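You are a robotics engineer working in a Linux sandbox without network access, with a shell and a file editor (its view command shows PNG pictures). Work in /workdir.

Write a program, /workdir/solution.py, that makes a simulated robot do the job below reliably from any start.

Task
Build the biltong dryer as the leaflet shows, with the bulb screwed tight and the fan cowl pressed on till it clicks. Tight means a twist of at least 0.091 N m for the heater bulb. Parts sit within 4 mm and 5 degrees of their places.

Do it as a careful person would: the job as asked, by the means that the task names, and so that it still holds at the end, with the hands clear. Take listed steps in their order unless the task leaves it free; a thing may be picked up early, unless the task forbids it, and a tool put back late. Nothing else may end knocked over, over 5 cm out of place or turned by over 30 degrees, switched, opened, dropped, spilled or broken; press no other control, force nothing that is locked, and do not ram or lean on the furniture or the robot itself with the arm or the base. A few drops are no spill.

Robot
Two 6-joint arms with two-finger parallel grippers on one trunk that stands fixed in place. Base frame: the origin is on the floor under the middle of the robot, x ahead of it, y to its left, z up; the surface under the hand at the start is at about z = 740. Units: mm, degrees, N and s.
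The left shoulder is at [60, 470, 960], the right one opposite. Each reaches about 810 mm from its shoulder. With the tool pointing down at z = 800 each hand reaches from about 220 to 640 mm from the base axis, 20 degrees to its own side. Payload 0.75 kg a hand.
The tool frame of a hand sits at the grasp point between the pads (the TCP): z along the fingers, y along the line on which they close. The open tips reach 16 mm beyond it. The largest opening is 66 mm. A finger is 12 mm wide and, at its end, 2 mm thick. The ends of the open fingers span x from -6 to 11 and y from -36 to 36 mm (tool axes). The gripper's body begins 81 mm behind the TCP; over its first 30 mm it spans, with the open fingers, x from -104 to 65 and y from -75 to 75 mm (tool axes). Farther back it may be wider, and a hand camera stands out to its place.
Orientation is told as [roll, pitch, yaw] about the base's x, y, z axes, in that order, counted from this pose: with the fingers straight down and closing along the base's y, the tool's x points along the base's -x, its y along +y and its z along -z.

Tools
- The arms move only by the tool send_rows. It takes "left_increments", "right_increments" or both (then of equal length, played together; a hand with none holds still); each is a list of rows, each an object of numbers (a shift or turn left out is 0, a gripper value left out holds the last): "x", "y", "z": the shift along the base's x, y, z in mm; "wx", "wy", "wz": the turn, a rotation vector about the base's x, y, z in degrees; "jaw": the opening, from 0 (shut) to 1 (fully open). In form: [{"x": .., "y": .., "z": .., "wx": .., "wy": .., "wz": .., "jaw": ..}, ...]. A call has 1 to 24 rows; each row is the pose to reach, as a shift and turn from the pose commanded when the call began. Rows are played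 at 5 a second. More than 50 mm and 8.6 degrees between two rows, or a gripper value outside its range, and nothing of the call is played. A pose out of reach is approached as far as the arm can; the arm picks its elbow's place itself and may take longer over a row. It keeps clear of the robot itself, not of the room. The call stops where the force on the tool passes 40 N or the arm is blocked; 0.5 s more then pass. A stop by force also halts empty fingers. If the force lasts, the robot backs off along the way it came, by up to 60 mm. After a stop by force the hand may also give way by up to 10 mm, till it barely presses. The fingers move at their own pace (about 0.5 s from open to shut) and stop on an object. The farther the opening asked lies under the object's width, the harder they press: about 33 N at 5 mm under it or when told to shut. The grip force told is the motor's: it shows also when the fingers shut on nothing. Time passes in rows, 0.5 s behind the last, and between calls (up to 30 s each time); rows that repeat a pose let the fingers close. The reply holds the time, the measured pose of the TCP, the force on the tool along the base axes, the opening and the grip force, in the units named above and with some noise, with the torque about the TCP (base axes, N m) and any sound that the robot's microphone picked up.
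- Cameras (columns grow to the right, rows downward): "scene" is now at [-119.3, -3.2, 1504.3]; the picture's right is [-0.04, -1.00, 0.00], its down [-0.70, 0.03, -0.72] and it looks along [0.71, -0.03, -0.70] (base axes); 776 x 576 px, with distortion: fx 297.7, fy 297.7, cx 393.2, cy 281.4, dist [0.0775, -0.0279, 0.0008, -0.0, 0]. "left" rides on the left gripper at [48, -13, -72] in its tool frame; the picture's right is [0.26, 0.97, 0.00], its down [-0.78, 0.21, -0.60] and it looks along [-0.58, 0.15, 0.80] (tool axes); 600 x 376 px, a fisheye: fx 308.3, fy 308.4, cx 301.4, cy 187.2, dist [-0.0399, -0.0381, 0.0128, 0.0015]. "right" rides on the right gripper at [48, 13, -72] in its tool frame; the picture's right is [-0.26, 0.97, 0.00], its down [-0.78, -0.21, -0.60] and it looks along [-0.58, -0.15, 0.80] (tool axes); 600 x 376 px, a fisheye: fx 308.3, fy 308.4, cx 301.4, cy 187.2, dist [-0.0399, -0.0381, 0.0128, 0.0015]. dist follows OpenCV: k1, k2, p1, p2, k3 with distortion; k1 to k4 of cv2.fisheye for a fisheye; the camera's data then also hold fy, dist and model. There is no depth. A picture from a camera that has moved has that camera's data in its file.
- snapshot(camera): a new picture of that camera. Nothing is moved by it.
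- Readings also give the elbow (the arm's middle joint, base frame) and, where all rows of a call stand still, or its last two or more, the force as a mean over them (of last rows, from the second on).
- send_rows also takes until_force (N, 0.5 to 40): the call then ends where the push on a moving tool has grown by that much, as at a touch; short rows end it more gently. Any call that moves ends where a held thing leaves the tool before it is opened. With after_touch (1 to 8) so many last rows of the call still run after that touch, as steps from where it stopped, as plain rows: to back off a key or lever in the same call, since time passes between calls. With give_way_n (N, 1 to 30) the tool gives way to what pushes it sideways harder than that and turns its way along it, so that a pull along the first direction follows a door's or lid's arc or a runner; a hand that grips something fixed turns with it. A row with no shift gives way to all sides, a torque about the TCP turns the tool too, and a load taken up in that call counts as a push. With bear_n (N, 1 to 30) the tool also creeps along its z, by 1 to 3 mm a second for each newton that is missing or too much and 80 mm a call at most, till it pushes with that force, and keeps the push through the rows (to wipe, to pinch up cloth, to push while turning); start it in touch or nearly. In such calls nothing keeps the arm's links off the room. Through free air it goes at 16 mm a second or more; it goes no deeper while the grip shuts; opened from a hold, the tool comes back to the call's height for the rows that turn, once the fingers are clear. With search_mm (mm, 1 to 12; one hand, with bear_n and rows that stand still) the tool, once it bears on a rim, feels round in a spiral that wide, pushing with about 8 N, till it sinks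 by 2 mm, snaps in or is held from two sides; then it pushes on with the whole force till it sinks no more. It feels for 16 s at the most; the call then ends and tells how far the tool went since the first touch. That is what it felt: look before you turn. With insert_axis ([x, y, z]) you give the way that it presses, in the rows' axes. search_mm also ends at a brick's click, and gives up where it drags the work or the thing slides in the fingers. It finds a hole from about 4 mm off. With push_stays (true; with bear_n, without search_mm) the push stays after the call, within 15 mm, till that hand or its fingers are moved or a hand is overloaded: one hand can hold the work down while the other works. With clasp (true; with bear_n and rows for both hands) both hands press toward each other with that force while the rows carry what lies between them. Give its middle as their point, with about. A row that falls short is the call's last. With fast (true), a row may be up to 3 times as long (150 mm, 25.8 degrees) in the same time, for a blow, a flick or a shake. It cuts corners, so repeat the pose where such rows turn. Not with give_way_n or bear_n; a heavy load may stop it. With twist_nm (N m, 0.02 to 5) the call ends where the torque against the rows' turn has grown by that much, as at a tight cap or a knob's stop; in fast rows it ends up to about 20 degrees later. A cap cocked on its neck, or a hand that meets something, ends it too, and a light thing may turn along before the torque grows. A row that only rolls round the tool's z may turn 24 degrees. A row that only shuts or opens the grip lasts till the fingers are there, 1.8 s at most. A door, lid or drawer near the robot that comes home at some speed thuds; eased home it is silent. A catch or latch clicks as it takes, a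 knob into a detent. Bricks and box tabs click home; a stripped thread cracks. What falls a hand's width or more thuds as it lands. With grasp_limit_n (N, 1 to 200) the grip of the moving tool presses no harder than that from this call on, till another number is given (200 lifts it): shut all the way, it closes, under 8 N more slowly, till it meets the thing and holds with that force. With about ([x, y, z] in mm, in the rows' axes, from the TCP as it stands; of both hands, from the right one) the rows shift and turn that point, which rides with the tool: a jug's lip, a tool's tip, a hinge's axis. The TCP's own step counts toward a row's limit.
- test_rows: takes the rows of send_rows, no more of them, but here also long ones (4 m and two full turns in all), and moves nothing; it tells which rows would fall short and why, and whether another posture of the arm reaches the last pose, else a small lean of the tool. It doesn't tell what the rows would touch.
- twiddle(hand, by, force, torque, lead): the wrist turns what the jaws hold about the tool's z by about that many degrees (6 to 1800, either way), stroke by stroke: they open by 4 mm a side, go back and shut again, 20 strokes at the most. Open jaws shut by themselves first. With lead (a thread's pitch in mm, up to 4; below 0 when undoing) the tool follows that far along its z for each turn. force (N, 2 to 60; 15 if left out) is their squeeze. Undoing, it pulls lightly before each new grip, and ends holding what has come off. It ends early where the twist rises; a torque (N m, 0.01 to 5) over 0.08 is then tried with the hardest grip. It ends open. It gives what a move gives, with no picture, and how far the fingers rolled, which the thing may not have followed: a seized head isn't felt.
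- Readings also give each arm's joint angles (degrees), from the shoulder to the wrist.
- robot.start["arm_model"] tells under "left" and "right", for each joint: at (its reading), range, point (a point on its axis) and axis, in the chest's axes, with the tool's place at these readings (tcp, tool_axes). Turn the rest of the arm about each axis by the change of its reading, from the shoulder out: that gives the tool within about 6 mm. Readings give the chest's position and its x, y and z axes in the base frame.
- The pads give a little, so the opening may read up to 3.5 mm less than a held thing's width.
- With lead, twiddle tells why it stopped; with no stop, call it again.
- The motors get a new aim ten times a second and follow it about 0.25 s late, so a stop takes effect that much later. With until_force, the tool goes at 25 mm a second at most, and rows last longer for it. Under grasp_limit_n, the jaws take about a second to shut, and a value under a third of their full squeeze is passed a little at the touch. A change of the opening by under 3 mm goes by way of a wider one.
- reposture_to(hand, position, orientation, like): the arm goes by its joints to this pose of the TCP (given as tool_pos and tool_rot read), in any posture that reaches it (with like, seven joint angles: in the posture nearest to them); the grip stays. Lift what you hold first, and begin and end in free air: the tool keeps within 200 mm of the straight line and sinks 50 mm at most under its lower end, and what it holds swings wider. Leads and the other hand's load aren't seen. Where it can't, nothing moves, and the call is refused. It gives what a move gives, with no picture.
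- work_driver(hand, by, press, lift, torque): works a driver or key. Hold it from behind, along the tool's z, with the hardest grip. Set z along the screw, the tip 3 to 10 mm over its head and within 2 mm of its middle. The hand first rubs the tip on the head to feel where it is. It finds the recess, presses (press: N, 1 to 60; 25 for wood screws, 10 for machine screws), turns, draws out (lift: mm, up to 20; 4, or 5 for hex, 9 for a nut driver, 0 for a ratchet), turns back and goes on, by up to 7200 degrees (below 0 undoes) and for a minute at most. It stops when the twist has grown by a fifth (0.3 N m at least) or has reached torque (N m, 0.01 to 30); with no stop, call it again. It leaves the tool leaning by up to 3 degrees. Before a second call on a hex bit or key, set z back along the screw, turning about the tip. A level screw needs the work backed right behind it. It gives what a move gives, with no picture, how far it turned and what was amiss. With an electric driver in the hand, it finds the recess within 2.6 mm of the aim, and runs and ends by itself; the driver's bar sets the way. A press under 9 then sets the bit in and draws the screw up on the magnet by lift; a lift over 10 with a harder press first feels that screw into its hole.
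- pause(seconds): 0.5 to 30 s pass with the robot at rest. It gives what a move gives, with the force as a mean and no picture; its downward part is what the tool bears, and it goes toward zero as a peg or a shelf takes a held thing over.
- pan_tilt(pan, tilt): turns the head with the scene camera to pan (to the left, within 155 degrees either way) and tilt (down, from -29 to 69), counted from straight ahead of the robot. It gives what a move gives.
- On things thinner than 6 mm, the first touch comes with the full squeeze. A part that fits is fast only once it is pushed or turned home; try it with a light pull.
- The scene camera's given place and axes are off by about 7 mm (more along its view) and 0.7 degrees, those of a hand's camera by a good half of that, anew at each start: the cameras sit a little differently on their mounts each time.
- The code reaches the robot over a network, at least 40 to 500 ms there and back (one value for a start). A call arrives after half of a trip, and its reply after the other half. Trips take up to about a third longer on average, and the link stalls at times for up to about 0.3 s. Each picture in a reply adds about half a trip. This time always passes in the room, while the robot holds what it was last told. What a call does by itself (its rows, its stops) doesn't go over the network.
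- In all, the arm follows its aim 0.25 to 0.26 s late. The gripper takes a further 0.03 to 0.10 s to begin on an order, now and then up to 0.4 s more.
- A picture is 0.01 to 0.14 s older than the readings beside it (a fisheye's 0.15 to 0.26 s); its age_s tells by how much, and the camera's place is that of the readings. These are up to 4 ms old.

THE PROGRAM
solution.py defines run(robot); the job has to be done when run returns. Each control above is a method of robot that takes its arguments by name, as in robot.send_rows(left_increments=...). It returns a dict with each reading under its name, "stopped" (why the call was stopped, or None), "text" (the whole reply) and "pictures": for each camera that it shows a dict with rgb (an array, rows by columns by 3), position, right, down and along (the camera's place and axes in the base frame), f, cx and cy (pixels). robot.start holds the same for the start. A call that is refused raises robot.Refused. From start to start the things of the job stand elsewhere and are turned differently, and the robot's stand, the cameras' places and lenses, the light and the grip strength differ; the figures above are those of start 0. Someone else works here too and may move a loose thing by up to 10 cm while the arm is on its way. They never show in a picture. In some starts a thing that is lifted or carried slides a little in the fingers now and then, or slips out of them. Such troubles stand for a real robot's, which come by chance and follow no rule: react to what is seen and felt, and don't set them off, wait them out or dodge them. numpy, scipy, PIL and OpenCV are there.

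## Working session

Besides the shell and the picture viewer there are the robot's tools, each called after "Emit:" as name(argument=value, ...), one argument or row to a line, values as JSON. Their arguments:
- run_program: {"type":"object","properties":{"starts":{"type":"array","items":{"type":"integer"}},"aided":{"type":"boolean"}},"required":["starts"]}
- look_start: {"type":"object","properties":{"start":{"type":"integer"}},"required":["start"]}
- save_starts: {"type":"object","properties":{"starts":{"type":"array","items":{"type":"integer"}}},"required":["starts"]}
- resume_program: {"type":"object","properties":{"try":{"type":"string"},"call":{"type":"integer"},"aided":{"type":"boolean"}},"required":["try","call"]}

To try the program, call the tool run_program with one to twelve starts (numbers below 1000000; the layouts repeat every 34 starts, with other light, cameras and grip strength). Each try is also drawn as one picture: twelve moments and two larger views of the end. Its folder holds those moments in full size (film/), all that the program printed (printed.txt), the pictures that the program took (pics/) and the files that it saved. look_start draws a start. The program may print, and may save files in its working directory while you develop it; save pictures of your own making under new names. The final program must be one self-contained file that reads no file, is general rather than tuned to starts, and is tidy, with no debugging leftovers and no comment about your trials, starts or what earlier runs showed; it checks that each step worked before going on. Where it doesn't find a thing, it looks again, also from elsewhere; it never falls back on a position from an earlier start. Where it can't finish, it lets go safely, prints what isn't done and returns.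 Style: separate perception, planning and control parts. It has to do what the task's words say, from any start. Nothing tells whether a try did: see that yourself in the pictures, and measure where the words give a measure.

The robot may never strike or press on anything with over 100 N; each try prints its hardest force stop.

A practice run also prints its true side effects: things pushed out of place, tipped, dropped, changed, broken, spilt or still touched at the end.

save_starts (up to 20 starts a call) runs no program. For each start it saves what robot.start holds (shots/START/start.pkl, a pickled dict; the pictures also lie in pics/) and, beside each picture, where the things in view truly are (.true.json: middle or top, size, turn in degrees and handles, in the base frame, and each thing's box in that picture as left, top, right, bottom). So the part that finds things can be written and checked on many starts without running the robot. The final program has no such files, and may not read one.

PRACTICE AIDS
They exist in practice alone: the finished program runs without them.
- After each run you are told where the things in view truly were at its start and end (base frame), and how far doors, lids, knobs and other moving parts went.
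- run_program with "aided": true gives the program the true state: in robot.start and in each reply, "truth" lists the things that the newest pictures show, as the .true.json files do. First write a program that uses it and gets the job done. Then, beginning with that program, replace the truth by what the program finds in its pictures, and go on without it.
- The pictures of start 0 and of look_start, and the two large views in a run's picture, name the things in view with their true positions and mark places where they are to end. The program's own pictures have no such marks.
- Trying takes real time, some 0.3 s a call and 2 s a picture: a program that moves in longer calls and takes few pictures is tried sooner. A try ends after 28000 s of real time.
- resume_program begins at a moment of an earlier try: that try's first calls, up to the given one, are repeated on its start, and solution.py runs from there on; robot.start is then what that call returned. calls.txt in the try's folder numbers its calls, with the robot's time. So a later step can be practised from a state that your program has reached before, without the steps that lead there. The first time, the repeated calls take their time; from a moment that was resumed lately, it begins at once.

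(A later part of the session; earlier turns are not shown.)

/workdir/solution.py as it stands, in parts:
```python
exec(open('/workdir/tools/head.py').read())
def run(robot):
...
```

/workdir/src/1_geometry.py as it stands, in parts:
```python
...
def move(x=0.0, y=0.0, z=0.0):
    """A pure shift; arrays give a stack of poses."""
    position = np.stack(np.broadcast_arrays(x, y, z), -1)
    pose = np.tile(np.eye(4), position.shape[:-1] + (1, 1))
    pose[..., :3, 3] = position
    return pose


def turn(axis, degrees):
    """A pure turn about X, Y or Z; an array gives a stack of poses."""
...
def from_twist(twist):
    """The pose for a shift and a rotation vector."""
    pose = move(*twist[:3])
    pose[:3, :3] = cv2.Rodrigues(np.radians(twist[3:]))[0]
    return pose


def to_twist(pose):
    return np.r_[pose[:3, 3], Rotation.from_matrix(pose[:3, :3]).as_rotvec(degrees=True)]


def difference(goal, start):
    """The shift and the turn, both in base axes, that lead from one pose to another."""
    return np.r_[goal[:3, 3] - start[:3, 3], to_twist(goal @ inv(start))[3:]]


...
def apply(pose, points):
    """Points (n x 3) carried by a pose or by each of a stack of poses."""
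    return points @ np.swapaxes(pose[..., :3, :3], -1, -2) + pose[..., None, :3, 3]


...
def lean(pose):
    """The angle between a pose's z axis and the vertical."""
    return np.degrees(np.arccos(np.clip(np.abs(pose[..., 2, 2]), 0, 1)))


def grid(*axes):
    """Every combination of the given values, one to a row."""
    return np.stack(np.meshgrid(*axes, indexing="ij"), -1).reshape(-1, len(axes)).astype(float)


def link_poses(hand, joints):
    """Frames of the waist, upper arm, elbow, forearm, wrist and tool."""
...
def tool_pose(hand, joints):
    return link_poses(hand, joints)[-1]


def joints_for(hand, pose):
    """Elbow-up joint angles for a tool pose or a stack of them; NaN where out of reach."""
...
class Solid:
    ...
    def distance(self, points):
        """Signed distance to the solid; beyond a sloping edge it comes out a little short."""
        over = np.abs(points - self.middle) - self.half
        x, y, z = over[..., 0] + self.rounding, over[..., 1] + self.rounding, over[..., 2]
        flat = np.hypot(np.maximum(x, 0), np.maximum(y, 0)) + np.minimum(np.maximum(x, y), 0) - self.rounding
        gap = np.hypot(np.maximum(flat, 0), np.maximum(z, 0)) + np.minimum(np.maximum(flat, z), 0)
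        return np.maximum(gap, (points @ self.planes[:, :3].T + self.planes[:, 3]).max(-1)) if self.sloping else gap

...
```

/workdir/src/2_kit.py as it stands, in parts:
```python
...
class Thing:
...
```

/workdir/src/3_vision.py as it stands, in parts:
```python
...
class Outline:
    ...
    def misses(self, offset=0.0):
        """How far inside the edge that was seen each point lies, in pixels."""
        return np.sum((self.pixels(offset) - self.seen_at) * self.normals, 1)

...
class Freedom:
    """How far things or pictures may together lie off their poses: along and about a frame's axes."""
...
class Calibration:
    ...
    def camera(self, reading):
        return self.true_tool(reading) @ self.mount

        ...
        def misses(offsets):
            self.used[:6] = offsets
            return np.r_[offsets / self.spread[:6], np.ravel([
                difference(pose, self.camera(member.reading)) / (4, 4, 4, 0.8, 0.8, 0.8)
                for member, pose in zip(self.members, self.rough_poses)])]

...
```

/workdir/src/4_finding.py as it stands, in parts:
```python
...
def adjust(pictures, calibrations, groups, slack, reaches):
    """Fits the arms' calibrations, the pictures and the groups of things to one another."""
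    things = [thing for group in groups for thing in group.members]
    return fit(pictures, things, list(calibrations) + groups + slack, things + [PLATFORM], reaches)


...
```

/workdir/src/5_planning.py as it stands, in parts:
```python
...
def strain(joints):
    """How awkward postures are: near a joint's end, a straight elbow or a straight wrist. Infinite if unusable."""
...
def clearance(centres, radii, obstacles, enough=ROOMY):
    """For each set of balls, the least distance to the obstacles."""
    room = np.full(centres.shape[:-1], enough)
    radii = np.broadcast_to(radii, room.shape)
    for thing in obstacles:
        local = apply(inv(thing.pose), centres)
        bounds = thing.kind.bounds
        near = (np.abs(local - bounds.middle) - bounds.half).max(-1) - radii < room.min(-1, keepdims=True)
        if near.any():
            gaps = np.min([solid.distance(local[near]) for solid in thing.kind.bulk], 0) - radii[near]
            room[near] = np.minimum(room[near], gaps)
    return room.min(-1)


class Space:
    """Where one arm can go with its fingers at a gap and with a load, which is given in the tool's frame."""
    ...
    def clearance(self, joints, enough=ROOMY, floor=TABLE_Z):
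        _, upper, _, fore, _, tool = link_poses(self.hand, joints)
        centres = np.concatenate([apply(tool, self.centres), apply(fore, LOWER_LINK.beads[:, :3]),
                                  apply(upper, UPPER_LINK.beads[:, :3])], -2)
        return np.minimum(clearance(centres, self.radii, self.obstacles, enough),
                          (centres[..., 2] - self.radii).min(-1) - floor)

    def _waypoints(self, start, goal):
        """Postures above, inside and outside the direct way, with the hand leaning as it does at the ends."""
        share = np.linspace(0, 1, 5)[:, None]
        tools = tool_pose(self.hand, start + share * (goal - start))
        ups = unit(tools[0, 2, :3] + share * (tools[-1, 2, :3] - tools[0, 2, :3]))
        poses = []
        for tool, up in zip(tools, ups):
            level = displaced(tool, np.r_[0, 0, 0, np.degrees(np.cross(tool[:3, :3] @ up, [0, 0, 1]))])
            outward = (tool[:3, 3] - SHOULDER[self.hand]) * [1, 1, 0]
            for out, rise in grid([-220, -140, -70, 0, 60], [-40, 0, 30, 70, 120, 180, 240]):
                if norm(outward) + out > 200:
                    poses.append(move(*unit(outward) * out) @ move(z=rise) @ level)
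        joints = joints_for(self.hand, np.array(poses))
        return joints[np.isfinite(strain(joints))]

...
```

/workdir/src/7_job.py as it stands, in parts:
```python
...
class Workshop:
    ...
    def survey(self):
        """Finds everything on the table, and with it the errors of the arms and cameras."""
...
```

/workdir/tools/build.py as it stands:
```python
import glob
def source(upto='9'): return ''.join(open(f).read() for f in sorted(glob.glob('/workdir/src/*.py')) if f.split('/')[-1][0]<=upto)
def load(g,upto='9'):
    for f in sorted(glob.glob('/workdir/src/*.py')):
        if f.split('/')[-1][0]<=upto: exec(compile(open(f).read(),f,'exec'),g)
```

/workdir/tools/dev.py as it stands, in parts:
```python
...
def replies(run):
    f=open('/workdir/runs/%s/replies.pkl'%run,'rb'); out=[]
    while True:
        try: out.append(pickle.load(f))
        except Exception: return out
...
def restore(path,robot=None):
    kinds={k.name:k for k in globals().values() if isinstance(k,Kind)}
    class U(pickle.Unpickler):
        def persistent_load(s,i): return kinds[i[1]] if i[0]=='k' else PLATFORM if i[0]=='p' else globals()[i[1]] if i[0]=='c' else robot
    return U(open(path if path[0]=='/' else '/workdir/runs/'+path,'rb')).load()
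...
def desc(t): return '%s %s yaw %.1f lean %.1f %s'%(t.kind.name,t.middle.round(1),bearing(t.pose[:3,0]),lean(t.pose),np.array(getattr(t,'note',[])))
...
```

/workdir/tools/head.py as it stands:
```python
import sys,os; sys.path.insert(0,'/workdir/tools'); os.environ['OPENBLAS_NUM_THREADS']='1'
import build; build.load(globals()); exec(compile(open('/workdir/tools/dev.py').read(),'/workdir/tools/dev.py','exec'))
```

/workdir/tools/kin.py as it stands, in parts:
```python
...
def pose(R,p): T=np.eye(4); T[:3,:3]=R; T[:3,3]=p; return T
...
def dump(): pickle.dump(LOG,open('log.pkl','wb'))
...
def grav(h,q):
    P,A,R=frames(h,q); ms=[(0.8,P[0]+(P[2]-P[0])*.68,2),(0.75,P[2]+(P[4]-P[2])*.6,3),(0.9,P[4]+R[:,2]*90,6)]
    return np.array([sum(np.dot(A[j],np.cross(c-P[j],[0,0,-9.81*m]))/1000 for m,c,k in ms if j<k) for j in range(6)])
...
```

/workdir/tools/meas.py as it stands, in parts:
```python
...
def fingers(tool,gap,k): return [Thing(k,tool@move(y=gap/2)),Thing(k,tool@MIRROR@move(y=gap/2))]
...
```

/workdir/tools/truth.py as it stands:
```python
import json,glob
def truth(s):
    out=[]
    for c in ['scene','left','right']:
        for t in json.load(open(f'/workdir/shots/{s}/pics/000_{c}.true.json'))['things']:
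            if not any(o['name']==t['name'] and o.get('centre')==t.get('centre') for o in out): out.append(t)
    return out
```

```bash
cd /workdir; for s in 0 7 6 2; do grep -v '^#' runs/009_start$s/log.txt | grep -v -e '^post \[' -e '^mesh' -e '^notched' -e platform; done; grep '^#' runs/009_start6/log.txt | cut -c1-140
```

```text
CHECKPOINT 39 
base [494.5   9.8 763.9] yaw 91.7 lean 0.0 [0.7  0.96]
lid [385.4 272.5 754.1] yaw 84.7 lean 0.0 [0.68 0.86]
leaflet [ 829.2 -353.7  871.5] yaw -81.1 lean 0.0 [0.39 0.82]
post stand [ 585.3 -291.3  755.9] yaw 90.0 lean 0.1 [0.39 0.76]
panel rack [629.2 236.1 764. ] yaw -80.1 lean 0.1 [0.73 0.88]
tray [ 452.1 -233.   750.6] yaw -86.9 lean 0.0 [0.78 0.77]
cowl [311.6  50.2 754.5] yaw 13.7 lean 0.7 [0.73 0.98]
dish [ 330.8 -334.7  749.4] yaw 166.2 lean 2.2 [0.71 0.83]
dish [334.4 -81.2 750.2] yaw 6.0 lean 0.6 [0.71 0.74]
shield [ 416.2 -460.7  772.2] yaw 0.4 lean 1.5 [0.72 0.92]
fan [ 309.  -426.3  751.8] yaw 48.0 lean 0.9 [0.66 0.78]
bulb [ 410.8 -391.   766.3] yaw 0.7 lean 0.3 [0.89 0.96]
rod [ 367.5 -275.2  743.9] yaw 105.3 lean 0.9 [0.89 0.98]
rod [ 524.4 -183.8  743.5] yaw 92.4 lean 7.9 [0.76 0.95]
rod [ 648.6 -123.7  744.1] yaw 85.6 lean 5.9 [0.73 0.95]
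[-1.66  0.08 -0.35  4.14  1.15 -1.28  0.06  0.07 -0.1   0.15 -0.12  0.01] [0.07 0.1  0.15 0.05 0.09 0.26 0.21 0.22 0.27 0.05 0.05 0.25]
[-0.28 -0.03  0.04  0.48  0.03 -1.61 -0.45 -0.05 -0.35  0.06 -0.09 -0.01] [0.07 0.12 0.17 0.04 0.09 0.26 0.19 0.19 0.27 0.04 0.04 0.25]
CHECKPOINT 33 
base [476.3 155.8 763.8] yaw 90.2 lean 0.0 [0.76 0.91]
lid [354.5 433.6 754.1] yaw 92.2 lean 0.0 [0.77 0.88]
leaflet [ 857.9 -170.2  871.5] yaw -88.6 lean 0.0 [0.52 0.92]
post stand [ 642.2 -126.8  756. ] yaw 101.4 lean 0.1 [0.39 0.8 ]
panel rack [547.6 486.3 763.9] yaw -89.4 lean 0.0 [0.79 0.86]
tray [462.4 -97.7 750.6] yaw -89.8 lean 0.0 [0.91 0.84]
cowl [312.  166.7 754.2] yaw -6.9 lean 1.7 [0.75 0.96]
dish [ 325.3 -204.3  749.6] yaw 133.4 lean 4.3 [0.72 0.84]
dish [324.9  29.8 749.5] yaw 117.0 lean 1.9 [0.73 0.77]
shield [ 565.2 -347.9  772.4] yaw -0.6 lean 1.1 [0.81 0.97]
fan [ 471.8 -300.2  751.3] yaw 64.5 lean 1.4 [0.61 0.7 ]
bulb [432.5   8.7 766.5] yaw 1.0 lean 0.9 [0.77 0.98]
rod [ 371.3 -341.   744.7] yaw 32.5 lean 8.5 [0.84 0.98]
rod [654.8  82.5 744.7] yaw 148.1 lean 10.8 [0.79 0.97]
rod [387.3 -73.7 752. ] yaw 155.3 lean 8.1 [0.6  0.96]
[ 1.24  0.4  -0.11 -5.02 -1.31  0.46 -0.38  0.03 -0.13  0.04 -0.12 -0.  ] [0.09 0.11 0.15 0.05 0.09 0.26 0.22 0.23 0.26 0.05 0.06 0.25]
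[-0.22  0.44 -0.93  1.94 -1.67 -3.76 -0.36  0.25 -0.21 -0.15 -0.04 -0.03] [0.09 0.16 0.22 0.06 0.12 0.28 0.22 0.24 0.29 0.06 0.05 0.25]
CHECKPOINT 42 
base [433.8 132.  763.9] yaw 91.5 lean 0.0 [0.76 0.93]
lid [320.1 423.8 754. ] yaw 92.8 lean 0.1 [0.78 0.73]
leaflet [ 778.8 -300.7  871.5] yaw -92.4 lean 0.0 [0.6  0.87]
post stand [ 585.1 -180.3  756. ] yaw 102.4 lean 0.1 [0.4  0.76]
panel rack [507.2 417.7 764. ] yaw -82.6 lean 0.0 [0.8  0.88]
tray [ 406.5 -150.1  750.6] yaw -89.8 lean 0.0 [0.93 0.83]
cowl [250.8  39.9 754.5] yaw 10.0 lean 0.4 [0.64 0.92]
dish [ 293.3 -193.5  748.8] yaw 0.1 lean 1.0 [0.78 0.85]
dish [252.8 -83.3 749.2] yaw 167.7 lean 1.1 [0.49 0.64]
shield [ 509.3 -432.2  772.3] yaw -0.2 lean 0.7 [0.83 0.95]
fan [ 479.5 -329.   750.5] yaw 0.3 lean 2.0 [0.66 0.71]
bulb [ 388.9 -425.1  766.5] yaw -0.3 lean 0.6 [0.78 0.98]
rod [257.5 -71.2 761.6] yaw 125.3 lean 1.1 [0.88 0.96]
rod [597.1 140.6 744.7] yaw 22.8 lean 3.7 [0.85 0.94]
rod [ 307.  -276.3  745.1] yaw 69.5 lean 8.3 [0.84 0.92]
[ 0.19  0.05 -0.   -1.17  0.19  1.85 -0.41  0.09  0.03  0.16 -0.04 -0.01] [0.07 0.07 0.12 0.04 0.08 0.26 0.2  0.19 0.28 0.04 0.04 0.25]
[-0.16 -0.2   0.19  1.28 -0.96  0.09 -0.32 -0.1  -0.24 -0.11 -0.1   0.  ] [0.06 0.12 0.18 0.05 0.1  0.26 0.2  0.2  0.27 0.05 0.05 0.25]
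CHECKPOINT 36 
base [658.4 199.  763.8] yaw 101.5 lean 0.0 [0.51 0.92]
lid [341.3 474.2 754.1] yaw 91.7 lean 0.1 [0.67 0.73]
leaflet [ 803.3 -181.4  871.6] yaw -92.9 lean 0.0 [0.46 0.76]
post stand [ 545.  -133.6  755.9] yaw 91.1 lean 0.1 [0.4  0.86]
panel rack [574.2 461.3 764. ] yaw -93.0 lean 0.0 [0.71 0.82]
tray [331.3 -74.  750.7] yaw -84.4 lean 0.1 [0.89 0.84]
cowl [403.9 170.6 754.3] yaw 50.0 lean 1.0 [0.73 0.91]
dish [ 374.  -312.4  749.3] yaw 22.5 lean 2.6 [0.65 0.83]
dish [277.5 121.9 750.5] yaw 142.7 lean 3.1 [0.67 0.73]
shield [ 646.7 -175.4  772.7] yaw -0.5 lean 1.6 [0.7  0.95]
fan [448.7 -89.8 751.4] yaw 23.6 lean 0.6 [0.51 0.73]
bulb [378.7 -71.8 776.9] yaw 0.6 lean 0.4 [0.79 0.98]
rod [275.4 187.  744.9] yaw 46.6 lean 2.7 [0.89 0.96]
rod [ 466.9 -321.1  745.7] yaw 0.1 lean 10.5 [0.83 0.93]
rod [249.   61.1 744.6] yaw 113.7 lean 0.9 [0.79 0.95]
[-2.08 -0.24  0.34  2.83  0.2   0.97 -0.07  0.14 -0.16  0.05 -0.14 -0.01] [0.07 0.11 0.15 0.05 0.09 0.26 0.22 0.23 0.28 0.04 0.05 0.25]
[ 2.42  0.28 -0.34 -3.97 -4.07 -0.51 -0.56 -0.02 -0.26 -0.21 -0.01 -0.  ] [0.07 0.1  0.15 0.05 0.09 0.26 0.23 0.25 0.27 0.05 0.05 0.25]
#1 repo l 0 cpu0.0 t1.0 [339.0, 102.3, 1008.1] F [-6.2, 8.5, -7.5] gap 66.3   
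#2 repo r 0 cpu0.0 t2.3 [263.4, -121.3, 1072.4] F [-2.7, -4.1, -6.6] gap 65.9   
#3 send r 21 cpu0.0 t7.5 [300.0, -439.9, 1074.3] F [1.4, -0.1, -2.1] gap 65.9   
#4 send l 6 cpu0.0 t9.8 [335.7, 106.9, 1051.7] F [-2.1, 3.6, -2.6] gap 66.3   
#5 send l 21 cpu0.0 t15.1 [300.3, 440.3, 1075.2] F [2.0, -1.3, 0.4] gap 66.3   
#6 pan_tilt cpu0.0 {'pan': 0, 'tilt': 50}
#7 snapshot cpu0.0 {'camera': 'scene'}
#8 send l 22 cpu0.9 t23.7 [485.6, 261.2, 1049.6] F [15.8, -8.5, 6.8] gap 66.3   
#9 snapshot cpu0.0 {'camera': 'left'}
#10 send l 14 cpu0.6 t28.9 [402.1, 527.2, 1055.8] F [14.1, 2.1, 5.2] gap 66.3   
#11 send l 13 cpu0.0 t32.6 [282.2, 595.2, 1029.5] F [-0.2, -1.7, -3.9] gap 66.3   
#12 snapshot cpu0.0 {'camera': 'left'}
#13 send l 15 cpu0.6 t38.0 [378.8, 381.1, 1062.1] F [-11.1, 2.8, -7.1] gap 66.3   
#14 send l 14 cpu0.0 t41.7 [322.1, 196.4, 1074.5] F [3.0, -3.4, 4.5] gap 66.3   
#15 snapshot cpu0.0 {'camera': 'left'}
#16 send l 23 cpu0.6 t48.8 [358.5, 285.7, 1002.6] F [-6.0, 4.5, -6.8] gap 66.3   
#17 snapshot cpu0.0 {'camera': 'left'}
#18 send l 15 cpu0.3 t54.1 [444.9, 293.9, 1043.1] F [-12.1, 4.0, -5.1] gap 66.3   
#19 send l 15 cpu0.0 t58.2 [534.8, 359.6, 1083.7] F [-1.4, -0.5, -1.2] gap 66.3   
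#20 snapshot cpu0.0 {'camera': 'left'}
#21 send l 18 cpu0.3 t63.9 [509.6, 145.9, 994.5] F [-6.5, 3.7, 1.2] gap 66.3   
#22 send l 17 cpu0.0 t68.3 [410.0, -8.8, 914.2] F [12.4, -14.3, 2.8] gap 66.3   
#23 snapshot cpu0.0 {'camera': 'left'}
#24 send l 14 cpu0.2 t73.1 [420.6, 285.1, 1057.7] F [13.2, -6.6, 3.7] gap 66.3   
#25 send l 14 cpu0.0 t77.0 [296.9, 437.6, 1076.3] F [-2.7, 0.1, -4.5] gap 66.3   
#26 send r 15 cpu0.1 t81.1 [370.9, -384.0, 1075.2] F [-11.4, -4.5, -7.3] gap 65.9   
#27 send r 14 cpu0.0 t84.9 [413.7, -320.9, 1059.8] F [2.3, 1.1, 1.4] gap 65.9   
#28 snapshot cpu0.0 {'camera': 'right'}
#29 send r 19 cpu0.6 t91.2 [443.0, -229.0, 1069.7] F [-16.5, -10.6, -9.8] gap 65.9   
#30 send r 18 cpu0.0 t95.8 [453.9, -160.7, 1079.5] F [8.0, 5.7, 5.3] gap 65.9   
#31 snapshot cpu0.0 {'camera': 'right'}
#32 send r 16 cpu0.7 t101.5 [337.3, -299.9, 1017.2] F [2.2, 1.5, -0.7] gap 65.9   
#33 snapshot cpu0.0 {'camera': 'right'}
#34 send r 18 cpu0.7 t107.5 [458.1, -203.7, 1026.3] F [-4.3, -3.2, -4.6] gap 65.9   
#35 snapshot cpu0.0 {'camera': 'right'}
#36 send r 15 cpu0.3 t112.6 [358.8, -268.3, 1017.7] F [13.3, 9.3, 3.6] gap 65.9   
#37 send r 14 cpu0.0 t116.4 [268.4, -329.9, 955.5] F [3.9, 2.9, -0.9] gap 65.9   
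#38 snapshot cpu0.0 {'camera': 'right'}
#39 send r 13 cpu0.3 t121.2 [357.5, -145.4, 979.0] F [-10.1, -11.7, -4.7] gap 65.9   
#40 send r 12 cpu0.0 t124.6 [371.0, -30.6, 939.2] F [0.0, 1.9, 0.4] gap 65.9   
#41 snapshot cpu0.0 {'camera': 'right'}
#42 send r 24 cpu0.2 t131.4 [298.3, -443.0, 1073.6] F [-0.5, -1.4, -6.1] gap 65.9   
```

```bash
cd /workdir; cat > tools/replay.py <<'E'
class Replay:
    class Refused(Exception): pass
    def __init__(s,run,skip=0):
        s.R=replies(run); s.start=s.R[0][2]; s.i=skip
    def __getattr__(s,name):
        def call(**k):
            s.i+=1; n,_,r=s.R[s.i]; assert n==name,(s.i,n,name); return r
        return call
def seq(run):
    """pictures with the last readings before them"""
    out=[]; last=None
    for n,k,r in replies(run):
        if n=='snapshot': out.append((k['camera'],r['pictures'][k['camera']],last))
        else: last=r
    return out
E
cd /tmp/w; cat > t.py <<'E'
exec(open('/workdir/tools/head.py').read()); exec(open('/workdir/tools/replay.py').read())
from truth import truth
for s in (7,2,6,0):
    shop,P=restore('009_start%d/survey.pkl'%s); st=replies('009_start%d'%s)[0][2]
    print(s,st['chest position'],st['chest axes'],[np.median(b,0) for b in shop.eyes.biases.values()])
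    for h,a in shop.arms.items():
        print(np.array([difference(p.pose,a.calibration.camera(p.reading)) for p in a.calibration.members]).std(0))
    print(to_twist(shop.eyes.head_error))
    pics=P[2:]
    groups=[]
    for t in shop.things[1:]:
        if t.kind in (POST,MESH,PANE): groups[-1].members.append(t)
        elif t.kind is not LEAFLET: groups.append(Freedom([t],t.pose,ON_TABLE if t.kind in LARGE_KINDS else ON_ANYTHING))
    slack=[Freedom([pics[0]],pics[0].pose,(50,50,90,5,5,5))]+[Freedom([p],p.pose,UNSTEADY) for p in pics[1:]]
    for a in shop.arms.values():
        for p in a.calibration.members: p.pose=a.calibration.camera(p.reading)
    for k in range(3):
        o=adjust(pics,[a.calibration for a in shop.arms.values()],groups,slack,(3,2))
        print(desc(shop.things[1]),np.median(np.abs(np.concatenate([x.misses()[x.seen] for x in o if x.seen.any()]))),np.sqrt(np.diag(groups[0].covariance)))
E
time python t.py
```

```text
7 [-0.0, -0.0, 959.9] [[1.0, -0.0002, 0.0], [0.0002, 1.0, 0.0], [0.0, 0.0, 1.0]] [array([-0.2 , -0.45, -0.07]), array([-0.99, -0.48, -0.07])]
[0.16 0.14 0.32 0.04 0.04 0.05]
[0.37 0.12 0.26 0.01 0.04 0.03]
[ 1.66  2.7  -0.56  0.08  0.33  0.08]
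base [475.9 155.2 763.9] yaw 90.1 lean 0.1 [0.76 0.91] 0.2321477453898335 [0.65 0.46 0.08 0.04 0.04 0.07]
base [475.9 155.3 763.9] yaw 90.1 lean 0.1 [0.76 0.91] 0.23343880067913397 [0.65 0.46 0.08 0.04 0.04 0.07]
base [475.9 155.3 763.9] yaw 90.1 lean 0.1 [0.76 0.91] 0.22957921355048222 [0.65 0.46 0.08 0.04 0.04 0.07]
2 [0.0, 0.1, 960.2] [[1.0, -0.0002, 0.0], [0.0002, 1.0, 0.0], [0.0, 0.0, 1.0]] [array([ 0.32, -0.51,  0.06]), array([-0.48, -1.11, -0.09])]
[0.15 0.15 0.18 0.04 0.03 0.05]
[0.27 0.19 0.4  0.09 0.02 0.06]
[ 4.38  1.1  -0.91 -0.11 -0.69 -1.07]
base [658.3 198.8 763.8] yaw 101.6 lean 0.1 [0.51 0.92] 0.26320355262632905 [0.59 0.47 0.09 0.04 0.04 0.09]
base [658.3 198.8 763.8] yaw 101.6 lean 0.1 [0.51 0.92] 0.26098138297448636 [0.6  0.47 0.09 0.04 0.04 0.09]
base [658.3 198.9 763.8] yaw 101.6 lean 0.1 [0.51 0.92] 0.26044125733696427 [0.59 0.47 0.09 0.04 0.04 0.09]
6 [0.1, -0.0, 960.1] [[1.0, 0.0, 0.0], [0.0, 1.0, 0.0], [0.0, 0.0, 1.0]] [array([0.61, 0.18, 0.05]), array([ 0.69, -0.56,  0.07])]
[0.15 0.2  0.13 0.08 0.02 0.04]
[0.16 0.22 0.29 0.06 0.03 0.05]
[ 1.23  0.81 -0.64 -0.02 -0.16 -0.61]
base [433.9 132.4 764. ] yaw 91.6 lean 0.0 [0.76 0.93] 0.23684266647711238 [0.38 0.35 0.08 0.05 0.04 0.06]
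base [433.9 132.4 764. ] yaw 91.5 lean 0.0 [0.76 0.93] 0.23789582376222757 [0.38 0.35 0.08 0.05 0.04 0.06]
base [433.9 132.4 764. ] yaw 91.6 lean 0.0 [0.76 0.93] 0.23617586173210106 [0.38 0.35 0.08 0.05 0.04 0.06]
0 [0.0, 0.1, 959.9] [[1.0, -0.0002, 0.0], [0.0002, 1.0, 0.0], [0.0, 0.0, 1.0]] [array([ 0.49, -0.19, -0.11]), array([ 0.28, -0.87, -0.03])]
[0.12 0.19 0.19 0.04 0.06 0.05]
[0.32 0.21 0.35 0.04 0.04 0.03]
[ 8.86  5.6  -3.87 -0.24  0.59  0.13]
base [494.4  10.  764. ] yaw 91.7 lean 0.0 [0.7  0.96] 0.21949226387348797 [0.45 0.42 0.08 0.04 0.04 0.07]
base [494.4  10.1 764. ] yaw 91.7 lean 0.0 [0.7  0.96] 0.22111277990186903 [0.45 0.42 0.08 0.04 0.04 0.07]
base [494.4  10.1 764. ] yaw 91.7 lean 0.0 [0.7  0.96] 0.22062157987798522 [0.45 0.42 0.08 0.04 0.04 0.07]
real	0m21.866s
user	0m20.950s
sys	0m0.220s
```

```bash
cd /tmp/w; cat > t.py <<'E'
exec(open('/workdir/tools/head.py').read()); exec(open('/workdir/tools/replay.py').read())
from truth import truth
D={}
for s in (7,2,6,0):
    shop,P=restore('009_start%d/survey.pkl'%s)
    pics=P[3:]
    groups=[]
    for t in shop.things[1:]:
        if t.kind in (POST,MESH,PANE): groups[-1].members.append(t)
        elif t.kind is not LEAFLET: groups.append(Freedom([t],t.pose,ON_TABLE if t.kind in LARGE_KINDS else ON_ANYTHING))
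    slack=[Freedom([p],p.pose,(10,10,10,2,2,2)) for p in pics]
    o=adjust(pics,[],groups,slack,(3,2,2,2))
    print(s,np.median(np.abs(np.concatenate([x.misses()[x.seen] for x in o if x.seen.any()]))))
    T=np.array([t['centre'] for t in truth(s) if 'centre' in t]); M=np.array([t.middle for t in shop.things]); j=norm(T[:,None]-M,axis=2).argmin(1); ok=norm(T-M[j],axis=1)<25; T=T[ok]; M=M[j[ok]]
    r=least_squares(lambda x:(apply(move(x[0],x[1])@turn(Z,x[2]),M)-T)[:,:2].ravel(),[0,0,0]); G=move(*r.x[:2])@turn(Z,r.x[2]); print(' align',r.x,r.fun.std())
    for h,a in shop.arms.items():
        D[s,h]=([(p.reading,G@p.pose) for p in a.calibration.members],a.calibration.mount)
pickle.dump(D,open('D.pkl','wb'))
E
python t.py; cat > u.py <<'E'
exec(open('/workdir/tools/head.py').read())
import kin
D=pickle.load(open('D.pkl','rb'))
for (s,h),(L,Mt) in D.items():
    print(s,h,'q1',np.array([q[0] for q,_ in L]))
    for name,idx in (('plain',[]),('shoulder',[12,13,14]),('flex',[15,16,17,18]),('mount',[19,20,21]),('links',[22,23])):
        idx=list(range(12))+idx
        def f(v):
            x=np.zeros(24); x[idx]=v; out=[x[6:9]/.3,x[9:12]/.25,x[12:]/30]
            for q,T in L:
                qq=q+x[:6]+np.r_[0,x[15:19],0]*kin.grav(h,q); lp=link_poses(h,qq)
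                out.append(difference(T,move(*(x[12:15]+lp[1][:3,2]*x[22]+lp[2][:3,2]*x[23]))@lp[-1]@move(*x[19:22])@from_twist(x[6:12])@Mt)/[.7,.7,.7,.12,.12,.12])
            return np.concatenate(out)
        r=least_squares(f,np.full(len(idx),.1)); print('   ',name,'chi2 %.0f'%(2*r.cost),r.x[:6],r.x[12:])
E
python u.py
```

```text
7 0.2215802382977785
 align [-6.5  -4.38 -0.14] 0.5106427019744292
2 0.2526838365628997
 align [-6.68  2.56 -1.01] 0.4828126378025657
6 0.23641181019961638
 align [-0.33 -0.62 -0.2 ] 0.3889537703892048
0 0.21615714456274115
 align [ 0.91  1.94 -0.1 ] 0.4475325447070323
7 left q1 [38.25  5.61 58.33 24.76 34.22 48.55]
    plain chi2 145 [ 2.39  0.02  0.37 -5.13 -1.56  1.43] []
    shoulder chi2 30 [ 1.36  0.08  0.17 -5.13 -1.43  0.42] [-5.65 -6.41 -0.77]
    flex chi2 122 [ 2.41  0.69 -1.92 -5.16 -1.67  1.48] [-0.1   0.61  0.05 -1.06]
    mount chi2 139 [ 2.34  0.01  0.37 -5.15 -1.56  1.38] [-0.95 -0.64 -0.03]
    links chi2 138 [ 2.38  0.04  0.12 -5.12 -1.35  1.41] [-1.75  0.33]
7 right q1 [21.14 33.87 34.2  35.41 37.18 41.48]
    plain chi2 56 [-0.25 -1.18  1.34  1.92 -2.26 -3.57] []
    shoulder chi2 6 [-0.65  0.16 -0.18  1.94 -2.12 -3.97] [-7.76 -1.32  1.34]
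    flex chi2 44 [-0.24 -1.81  2.51  1.91 -2.27 -3.56] [ 0.09 -0.29  0.24  0.13]
    mount chi2 49 [-0.29 -1.21  1.16  1.91 -2.06 -3.61] [-0.06  1.08  1.33]
    links chi2 22 [-0.25 -0.29  0.15  1.93 -2.01 -3.56] [-0.36 -4.82]
2 left q1 [11.44 44.29 10.64 58.99 27.33 55.21]
    plain chi2 30 [-1.29 -0.14  0.21  2.81  0.26  0.74] []
    shoulder chi2 16 [-0.97 -0.09  0.18  2.84  0.2   1.06] [1.   2.52 0.17]
    flex chi2 30 [-1.29 -0.09  0.22  2.82  0.27  0.74] [-0.01 -0.   -0.04  0.14]
    mount chi2 26 [-1.24 -0.16  0.28  2.83  0.21  0.8 ] [ 0.15  0.95 -0.25]
    links chi2 28 [-1.29 -0.05 -0.02  2.82  0.39  0.75] [-0.79 -0.35]
2 right q1 [32.47 54.8   2.71 37.62 21.93  3.41]
    plain chi2 474 [ 2.19 -1.56  2.18 -3.83 -4.55  0.25] []
    shoulder chi2 23 [ 1.39  0.2  -0.38 -3.9  -3.96 -0.55] [-14.77   1.16  -1.  ]
    flex chi2 402 [ 2.2  -2.58  3.6  -3.75 -4.36  0.3 ] [ 0.13 -0.37  0.7   1.59]
    mount chi2 294 [ 2.05 -1.23  1.63 -3.9  -4.42  0.07] [0.55 6.41 0.67]
    links chi2 267 [ 2.22 -0.4   0.54 -3.84 -4.26  0.28] [-1.65 -7.16]
6 left q1 [ 29.7  -37.06  42.4   32.88   3.43  52.11]
    plain chi2 49 [ 0.36  0.29 -0.34 -1.07  0.32  1.8 ] []
    shoulder chi2 31 [ 0.34  0.01  0.06 -1.08  0.22  1.77] [ 1.61 -1.09  0.18]
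    flex chi2 43 [ 0.36  0.12  2.61 -1.02  0.33  1.8 ] [ 0.02 -0.76  0.61  0.26]
    mount chi2 47 [ 0.37  0.27 -0.33 -1.07  0.33  1.81] [-0.41  0.49  0.09]
    links chi2 41 [ 0.37  0.17  0.02 -1.08  0.1   1.79] [1.51 0.09]
6 right q1 [29.22 32.36 25.37 35.08 37.06 51.94]
    plain chi2 48 [-0.32 -0.64  0.78  1.34 -1.06  0.12] []
    shoulder chi2 24 [-0.33 -0.14 -0.2   1.33 -0.65  0.14] [-2.47 -1.67 -1.81]
    flex chi2 46 [-0.32 -0.74  1.21  1.33 -1.06  0.12] [ 0.01 -0.11 -0.2  -0.26]
    mount chi2 45 [-0.34 -0.69  0.73  1.33 -0.96  0.1 ] [-0.66  0.26  0.7 ]
    links chi2 27 [-0.32 -0.27  0.18  1.34 -0.89  0.14] [-0.9  -2.03]
0 left q1 [ 37.91  25.01  35.97  40.    60.65 -14.78]
    plain chi2 43 [-1.95  0.22 -0.57  4.25  1.33 -1.7 ] []
    shoulder chi2 17 [-1.47  0.14 -0.37  4.26  1.13 -1.24] [2.07 3.47 0.28]
    flex chi2 41 [-1.96  0.47 -0.69  4.25  1.33 -1.71] [-0.03  0.03 -0.13  0.  ]
    mount chi2 42 [-1.92  0.24 -0.51  4.25  1.26 -1.67] [ 0.44  0.36 -0.46]
    links chi2 39 [-1.96  0.26 -0.81  4.25  1.52 -1.68] [-1.32  0.15]
0 right q1 [ 5.16 33.22  2.49 34.33 23.82 45.7 ]
    plain chi2 15 [-0.14 -0.01  0.1   0.47 -0.07 -1.4 ] []
    shoulder chi2 15 [-0.08 -0.08  0.09  0.47  0.   -1.34] [ 0.5  -0.29 -0.53]
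    flex chi2 13 [-0.14  0.14  0.49  0.48 -0.08 -1.39] [-0.02 -0.1  -0.23  0.17]
    mount chi2 15 [-0.14 -0.01  0.14  0.47 -0.11 -1.4 ] [-0.05  0.19 -0.28]
    links chi2 13 [-0.14 -0.16  0.23  0.47 -0.04 -1.4 ] [-0.4   0.96]
```

```bash
cd /workdir; cat >> src/5_planning.py <<'E'


# ======================================================================================
# Planning: grips, transfers and where to build
# ======================================================================================

PINCH = move(3.5, 0, 10)
OPEN_TO_TAKE, OPEN_TO_LEAVE = 14.0, 7.0


class Grips:
    """The ways to hold a kind, as tool poses in its frame: one row for each turn after which it looks the same.

    A family is (width, x, y, height of the fingertips, turns about z, largest tilt, cost). The hand tilts about
    the line on which it closes, so that the pads stay flat on the thing.
    """

    def __init__(self, kind, lift, *families):
        variants = []
        for width, x, y, tips, yaws, most_tilt, cost in families:
            for yaw, tilt in grid(yaws, np.arange(-most_tilt, most_tilt + 1, 10)):
                cosine, sine = np.cos(np.radians(tilt)), abs(np.sin(np.radians(tilt)))
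                pinch = move(x, y, tips + 7 * cosine + 5 * sine) @ turn(Z, yaw) @ FINGERS_DOWN @ turn(Y, tilt)
                depth = min((kind.height - tips) / (cosine + 1e-6), kind.bounds.half[:2].max() / (sine + 1e-6) + 7)
                variants.append((pinch @ inv(PINCH), width, depth + 25, cost + (tilt / 50) ** 2))
        poses, self.widths, self.back_offs, self.costs = map(np.array, zip(*variants))
        self.poses = turn(Z, np.arange(0, 360, kind.period or 15))[:, None] @ poses
        self.lift = lift


GRIPS = {kind: Grips(kind, lift, *families) for kind, lift, *families in (
    (BASE, 40, (44.6, 0, 0, DECK + 2, np.arange(0, 180, 15), 60, 0)),
    (LID, 30, (49.8, 0, 0, LID_DECK + 2, (0, 90), 60, 0)),
    (BULB, 35, (25.6, 0, 0, 27, [0], 60, 0)),
    (DISH, 30, (45.4, 0, 0, 6, [90], 60, 0), (3, 21.2, 0, 7, (90, 270), 40, 3), (3, 0, 35.7, 7, (0, 180), 30, 4)),
    (SHIELD, 60, (54, 0, 0, 40, [0], 70, 0)),
    (POST, 35, (20, 0, 0, 155, [0], 90, 0)),
    (MESH, 50, (4, 0, 0, 142, [0], 60, 0)),
    (PANE, 50, (4, 0, 0, 135, [0], 60, 0), (4, 25, 0, 140, [0], 60, 1), (4, -25, 0, 140, [0], 60, 1)),
    (ROD, 30, (9.5, 0, 0, 1, [0], 60, 0), (9.5, 25, 0, 1, [0], 60, 1), (9.5, -25, 0, 1, [0], 60, 1)),
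    (FAN, 30, (38.6, 0, 0, 14, [0], 60, 0)),
    (COWL, 40, (57.7, 0, 0, 12, [0], 60, 0)))}


def handling_costs(hand, kind, pose, rise, obstacles=None, spare=0.0):
    """What each grip costs for a thing at a pose, or at each of a stack; without obstacles, by posture alone."""
    grips = GRIPS[kind]
    tools = pose[..., None, None, :, :] @ grips.poses
    joints = joints_for(hand, np.stack([tools, tools @ move(z=-grips.back_offs), move(z=rise) @ tools]))
    costs = np.where(np.ptp(joints, axis=0).max(-1) < 70, strain(joints).mean(0), np.inf)
    if obstacles is not None:
        for width in set(grips.widths):
            usable = np.isfinite(costs) & (grips.widths == width)
            space = Space(hand, obstacles, min(width + spare, WIDEST_GAP))
            postures = np.concatenate([joints, joints[:2].mean(0, keepdims=True)])[:, usable]
            room = np.minimum(space.clearance(postures, 12, TABLE_Z - 12).min(0), space.palm_room(postures[0], kind, pose))
            costs[usable] += np.where(room > 0.5, (12 - np.minimum(room, 12)) / 4, np.inf)
    return costs


class Transfer:
    """The best way for one hand to take a thing from a pose to a goal, entering it from a height above."""

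    def __init__(self, hand, kind, pose, goal, entry, obstacles, upright=False):
        grips = GRIPS[kind]
        taking = handling_costs(hand, kind, pose, grips.lift, obstacles, OPEN_TO_TAKE)
        leaving = handling_costs(hand, kind, goal, entry, obstacles, OPEN_TO_LEAVE)
        costs = taking.min(0) + leaving.min(0) + grips.costs + np.where(upright & (lean(grips.poses[0]) > 1), np.inf, 0)
        best = costs.argmin()
        self.hand, self.entry, self.cost = hand, entry, costs[best]
        self.width, self.back_off = grips.widths[best], grips.back_offs[best]
        self.grip = grips.poses[taking[:, best].argmin(), best]
        self.goal = goal @ grips.poses[leaving[:, best].argmin(), best] @ inv(self.grip)


def best_transfer(*task, hands=HANDS):
    return min((Transfer(hand, *task) for hand in hands), key=lambda transfer: transfer.cost)


def free_poses(kind, table, obstacles, spacing, yaws, margin):
    """Upright poses on the table that leave a margin all round."""
    x, y, yaw = grid(*[np.arange(low, high, spacing) for low, high in WORK_AREA.T], yaws).T
    poses = move(x, y, TABLE_Z) @ turn(Z, yaw)
    poses = poses[table.distance(apply(poses, kind.bounds.corners)).max(1) < -5]
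    beads = kind.bounds.beads(20.0)
    return poses[clearance(apply(poses, beads[:, :3]), beads[:, 3], obstacles, margin + 1) > margin]
E
python - <<'E'
p='/workdir/src/5_planning.py'; s=open(p).read()
s=s.replace('''    def _waypoints(self''','''    def palm_room(self, joints, kind, pose):
        """How far the palm is from the table and from the thing between the fingers."""
        centres = apply(tool_pose(self.hand, joints), PALM.beads[:, :3])
        return np.minimum(clearance(centres, PALM.beads[:, 3], [Thing(kind, pose)]),
                          (centres[..., 2] - PALM.beads[:, 3]).min(-1) - TABLE_Z) - 5

    def _waypoints(self''')
s=s.replace("room = np.full(centres.shape[:-1], enough)","room = np.full(centres.shape[:-1], float(enough))")
open(p,'w').write(s)
E
cd /tmp/w; cat > t.py <<'E'
exec(open('/workdir/tools/head.py').read())
from truth import truth
PL=[(BULB,move(z=32),35)]+[(DISH,move(x,0,DECK),25) for x in(-54,54)]+[(SHIELD,move(z=DECK),70)]+[(POST,move(x,y,10),35) for x,y,_ in SOCKETS]+[(MESH,move(x,0,DECK)@turn(Z,90),185) for x in(-90,90)]+[(PANE,move(0,y,DECK),185) for y in(-55,55)]+[(ROD,move(x,0,184)@turn(Z,90),30) for x in(-50,0,50)]+[(LID,move(z=196),25),(FAN,move(z=212),30),(COWL,move(z=212),40)]
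def cost(h,k,P,e): return (handling_costs(h,k,P,e).min(-2)+GRIPS[k].costs).min(-1)
print([k.name for k,_,_ in PL])
for x,y in ((300,0),(300,60),(300,130),(400,130),(350,220),(480,250),(350,450)):
  for yaw in (0,45,90,135):
    B=move(x,y,740)@turn(Z,yaw)
    print((x,y,yaw),*[h[0]+' '+' '.join('%3.1f'%cost(h,k,B@p,e) for k,p,e in PL) for h in HANDS])
E
python t.py
```

```text
['bulb', 'dish', 'dish', 'shield', 'post', 'post', 'post', 'post', 'mesh panel', 'mesh panel', 'notched pane', 'notched pane', 'rod', 'rod', 'rod', 'lid', 'fan', 'cowl']
(300, 0, 0) l 0.0 0.0 0.0 0.0 0.0 0.0 0.4 0.0 0.2 0.7 1.7 0.2 0.0 0.0 0.1 0.0 0.0 0.1 r 0.0 0.0 0.0 0.0 0.0 0.0 0.0 0.4 0.2 0.7 0.2 1.7 0.0 0.0 0.1 0.0 0.0 0.1
(300, 0, 45) l 0.0 0.0 0.0 0.0 0.4 0.0 0.1 0.0 0.5 0.2 inf 0.2 0.0 0.0 0.0 0.0 0.1 0.1 r 0.0 0.0 0.3 0.0 0.0 0.0 0.2 0.4 0.0 inf 0.2 0.4 0.0 0.1 1.1 0.0 0.1 0.1
(300, 0, 90) l 0.0 0.2 0.0 0.0 0.4 0.2 0.0 0.0 inf 0.0 0.4 0.2 0.5 0.0 0.0 0.0 0.0 0.1 r 0.0 0.0 0.2 0.0 0.0 0.0 0.4 0.2 0.0 inf 0.4 0.2 0.0 0.0 0.5 0.0 0.0 0.1
(300, 0, 135) l 0.0 0.3 0.0 0.0 0.2 0.4 0.0 0.0 inf 0.0 0.2 0.4 1.1 0.1 0.0 0.0 0.1 0.1 r 0.0 0.0 0.0 0.0 0.1 0.0 0.4 0.0 0.2 0.5 inf 0.2 0.0 0.0 0.0 0.0 0.1 0.1
(300, 60, 0) l 0.0 0.0 0.0 0.0 0.0 0.0 0.2 0.0 0.0 0.4 0.6 0.0 0.0 0.0 0.0 0.0 0.0 0.0 r 0.0 0.0 0.2 0.1 0.0 0.3 0.2 0.9 0.4 1.1 0.7 inf 0.2 0.2 0.4 0.2 0.3 0.3
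(300, 60, 45) l 0.0 0.0 0.0 0.0 0.1 0.0 0.0 0.0 0.2 0.0 1.4 0.0 0.0 0.0 0.0 0.0 0.0 0.0 r 0.0 0.0 4.2 0.1 0.0 0.0 0.6 1.1 0.4 inf 0.4 0.8 0.1 0.9 inf 0.2 0.2 0.3
(300, 60, 90) l 0.0 0.0 0.0 0.0 0.2 0.0 0.0 0.0 1.2 0.0 0.2 0.0 0.0 0.0 0.0 0.0 0.0 0.0 r 0.0 0.0 4.2 0.1 0.0 0.0 1.1 0.5 0.4 inf 0.8 0.4 0.1 0.7 3.2 0.2 0.3 0.3
(300, 60, 135) l 0.0 0.0 0.0 0.0 0.1 0.2 0.0 0.0 inf 0.0 0.0 0.2 0.1 0.0 0.0 0.0 0.0 0.0 r 0.0 0.0 0.2 0.1 0.4 0.0 0.7 0.2 0.4 1.1 inf 0.8 0.2 0.2 0.3 0.2 0.2 0.3
(300, 130, 0) l 0.0 0.0 0.0 0.0 0.0 0.0 0.0 0.0 0.0 0.1 0.1 0.0 0.0 0.0 0.0 0.0 0.0 0.0 r 0.4 0.2 0.9 0.4 0.2 0.7 0.6 2.2 1.1 2.0 2.5 inf 0.4 0.6 0.8 0.6 0.7 0.7
(300, 130, 45) l 0.0 0.0 0.0 0.0 0.0 0.0 0.0 0.0 0.0 0.0 0.3 0.0 0.0 0.0 0.0 0.0 0.0 0.0 r 0.4 0.4 5.7 0.4 0.0 0.2 1.6 3.1 1.3 inf 1.1 1.7 1.2 inf inf 0.6 0.7 0.7
(300, 130, 90) l 0.0 0.0 0.0 0.0 0.0 0.0 0.0 0.0 0.3 0.0 0.0 0.0 0.0 0.0 0.0 0.0 0.0 0.0 r 0.4 0.5 5.8 0.4 0.2 0.0 3.1 1.6 1.4 inf 1.8 1.1 1.3 inf inf 0.6 0.7 0.7
(300, 130, 135) l 0.0 0.0 0.0 0.0 0.0 0.0 0.0 0.0 1.2 0.0 0.0 0.0 0.0 0.0 0.0 0.0 0.0 0.0 r 0.4 0.2 0.9 0.4 0.7 0.2 2.4 0.6 1.0 2.1 inf 2.2 0.4 0.6 0.8 0.6 0.7 0.7
(400, 130, 0) l 0.0 0.0 0.0 0.0 0.0 0.0 0.2 0.0 0.0 0.7 0.4 0.0 0.0 0.0 0.0 0.0 0.0 0.0 r 1.2 0.7 inf 1.1 0.2 1.3 1.6 inf 1.5 inf inf inf 0.8 1.2 1.9 1.3 1.5 1.5
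(400, 130, 45) l 0.0 0.0 0.0 0.0 0.0 0.0 0.0 0.0 0.2 0.2 inf 0.0 0.0 0.0 0.0 0.0 0.0 0.0 r 1.2 4.3 inf 1.1 0.2 0.4 4.3 inf inf inf 2.5 2.7 inf inf inf 1.3 1.2 1.3
(400, 130, 90) l 0.0 0.0 0.0 0.0 0.2 0.0 0.0 0.0 0.7 0.0 0.4 0.0 0.0 0.0 0.0 0.0 0.0 0.0 r 1.2 3.9 inf 1.1 0.7 0.2 inf 2.8 1.9 inf inf 1.7 2.1 inf inf 1.3 1.5 1.5
(400, 130, 135) l 0.0 0.0 0.0 0.0 0.2 0.2 0.0 0.0 inf 0.0 0.1 0.1 0.3 0.0 0.0 0.0 0.0 0.0 r 1.2 0.9 2.1 1.1 2.1 0.4 4.7 0.7 2.6 inf inf inf 0.8 1.1 1.3 1.3 1.2 1.3
(350, 220, 0) l 0.0 0.0 0.0 0.0 0.0 0.0 0.0 0.0 0.0 0.1 0.0 0.0 0.0 0.0 0.0 0.0 0.0 0.0 r inf inf inf inf 0.7 4.7 2.8 inf 3.5 inf inf inf 2.4 3.0 4.8 3.4 inf inf
(350, 220, 45) l 0.0 0.0 0.0 0.0 0.0 0.0 0.0 0.0 0.0 0.0 0.0 0.0 0.0 0.0 0.0 0.0 0.0 0.0 r inf 6.1 inf inf 0.5 1.1 inf inf inf inf 3.8 inf inf inf inf 3.3 inf inf
(350, 220, 90) l 0.0 0.0 0.0 0.0 0.0 0.0 0.0 0.0 0.0 0.0 0.0 0.0 0.0 0.0 0.0 0.0 0.0 0.0 r inf 6.2 inf inf 1.2 0.5 inf inf inf inf inf 3.8 inf inf inf 3.4 inf inf
(350, 220, 135) l 0.0 0.0 0.1 0.0 0.0 0.0 0.0 0.0 0.6 0.0 0.0 0.0 0.0 0.0 0.0 0.0 0.0 0.0 r inf inf inf inf 4.9 0.7 inf 2.7 3.6 inf inf inf 2.4 3.0 4.5 3.3 inf inf
(480, 250, 0) l 0.0 0.0 0.0 0.0 0.0 0.0 0.2 0.0 0.0 1.4 0.2 0.0 0.0 0.0 0.0 0.0 0.0 0.0 r inf inf inf inf 2.7 inf inf inf inf inf inf inf inf inf inf inf inf inf
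(480, 250, 45) l 0.0 0.0 0.0 0.0 0.0 0.0 0.1 0.0 0.0 0.2 1.2 0.0 0.0 0.0 0.0 0.0 0.0 0.0 r inf inf inf inf 2.1 4.0 inf inf inf inf inf inf inf inf inf inf inf inf
(480, 250, 90) l 0.0 0.0 0.0 0.0 0.2 0.0 0.0 0.0 0.4 0.0 0.7 0.0 0.0 0.0 0.0 0.0 0.0 0.0 r inf inf inf inf inf 2.2 inf inf inf inf inf inf inf inf inf inf inf inf
(480, 250, 135) l 0.0 0.0 0.0 0.0 0.2 0.0 0.0 0.0 2.5 0.0 0.2 0.0 0.0 0.0 0.0 0.0 0.0 0.0 r inf inf inf inf inf 4.0 inf inf inf inf inf inf inf inf inf inf inf inf
(350, 450, 0) l 0.0 0.2 0.0 0.0 0.0 0.0 0.0 0.0 0.0 0.0 0.0 0.0 0.0 0.0 0.0 0.0 0.0 0.0 r inf inf inf inf inf inf inf inf inf inf inf inf inf inf inf inf inf inf
(350, 450, 45) l 0.0 0.0 0.0 0.0 0.0 0.0 0.0 0.0 0.0 0.0 0.0 0.0 0.0 0.0 0.0 0.0 0.0 0.0 r inf inf inf inf inf inf inf inf inf inf inf inf inf inf inf inf inf inf
(350, 450, 90) l 0.0 0.0 0.0 0.0 0.0 0.0 0.0 0.0 0.0 0.0 0.0 0.0 0.0 0.0 0.0 0.0 0.0 0.0 r inf inf inf inf inf inf inf inf inf inf inf inf inf inf inf inf inf inf
(350, 450, 135) l 0.0 0.0 0.1 0.0 0.0 0.0 0.0 0.0 0.0 0.0 0.0 0.0 0.0 0.0 0.0 0.0 0.0 0.0 r inf inf inf inf inf inf inf inf inf inf inf inf inf inf inf inf inf inf
```

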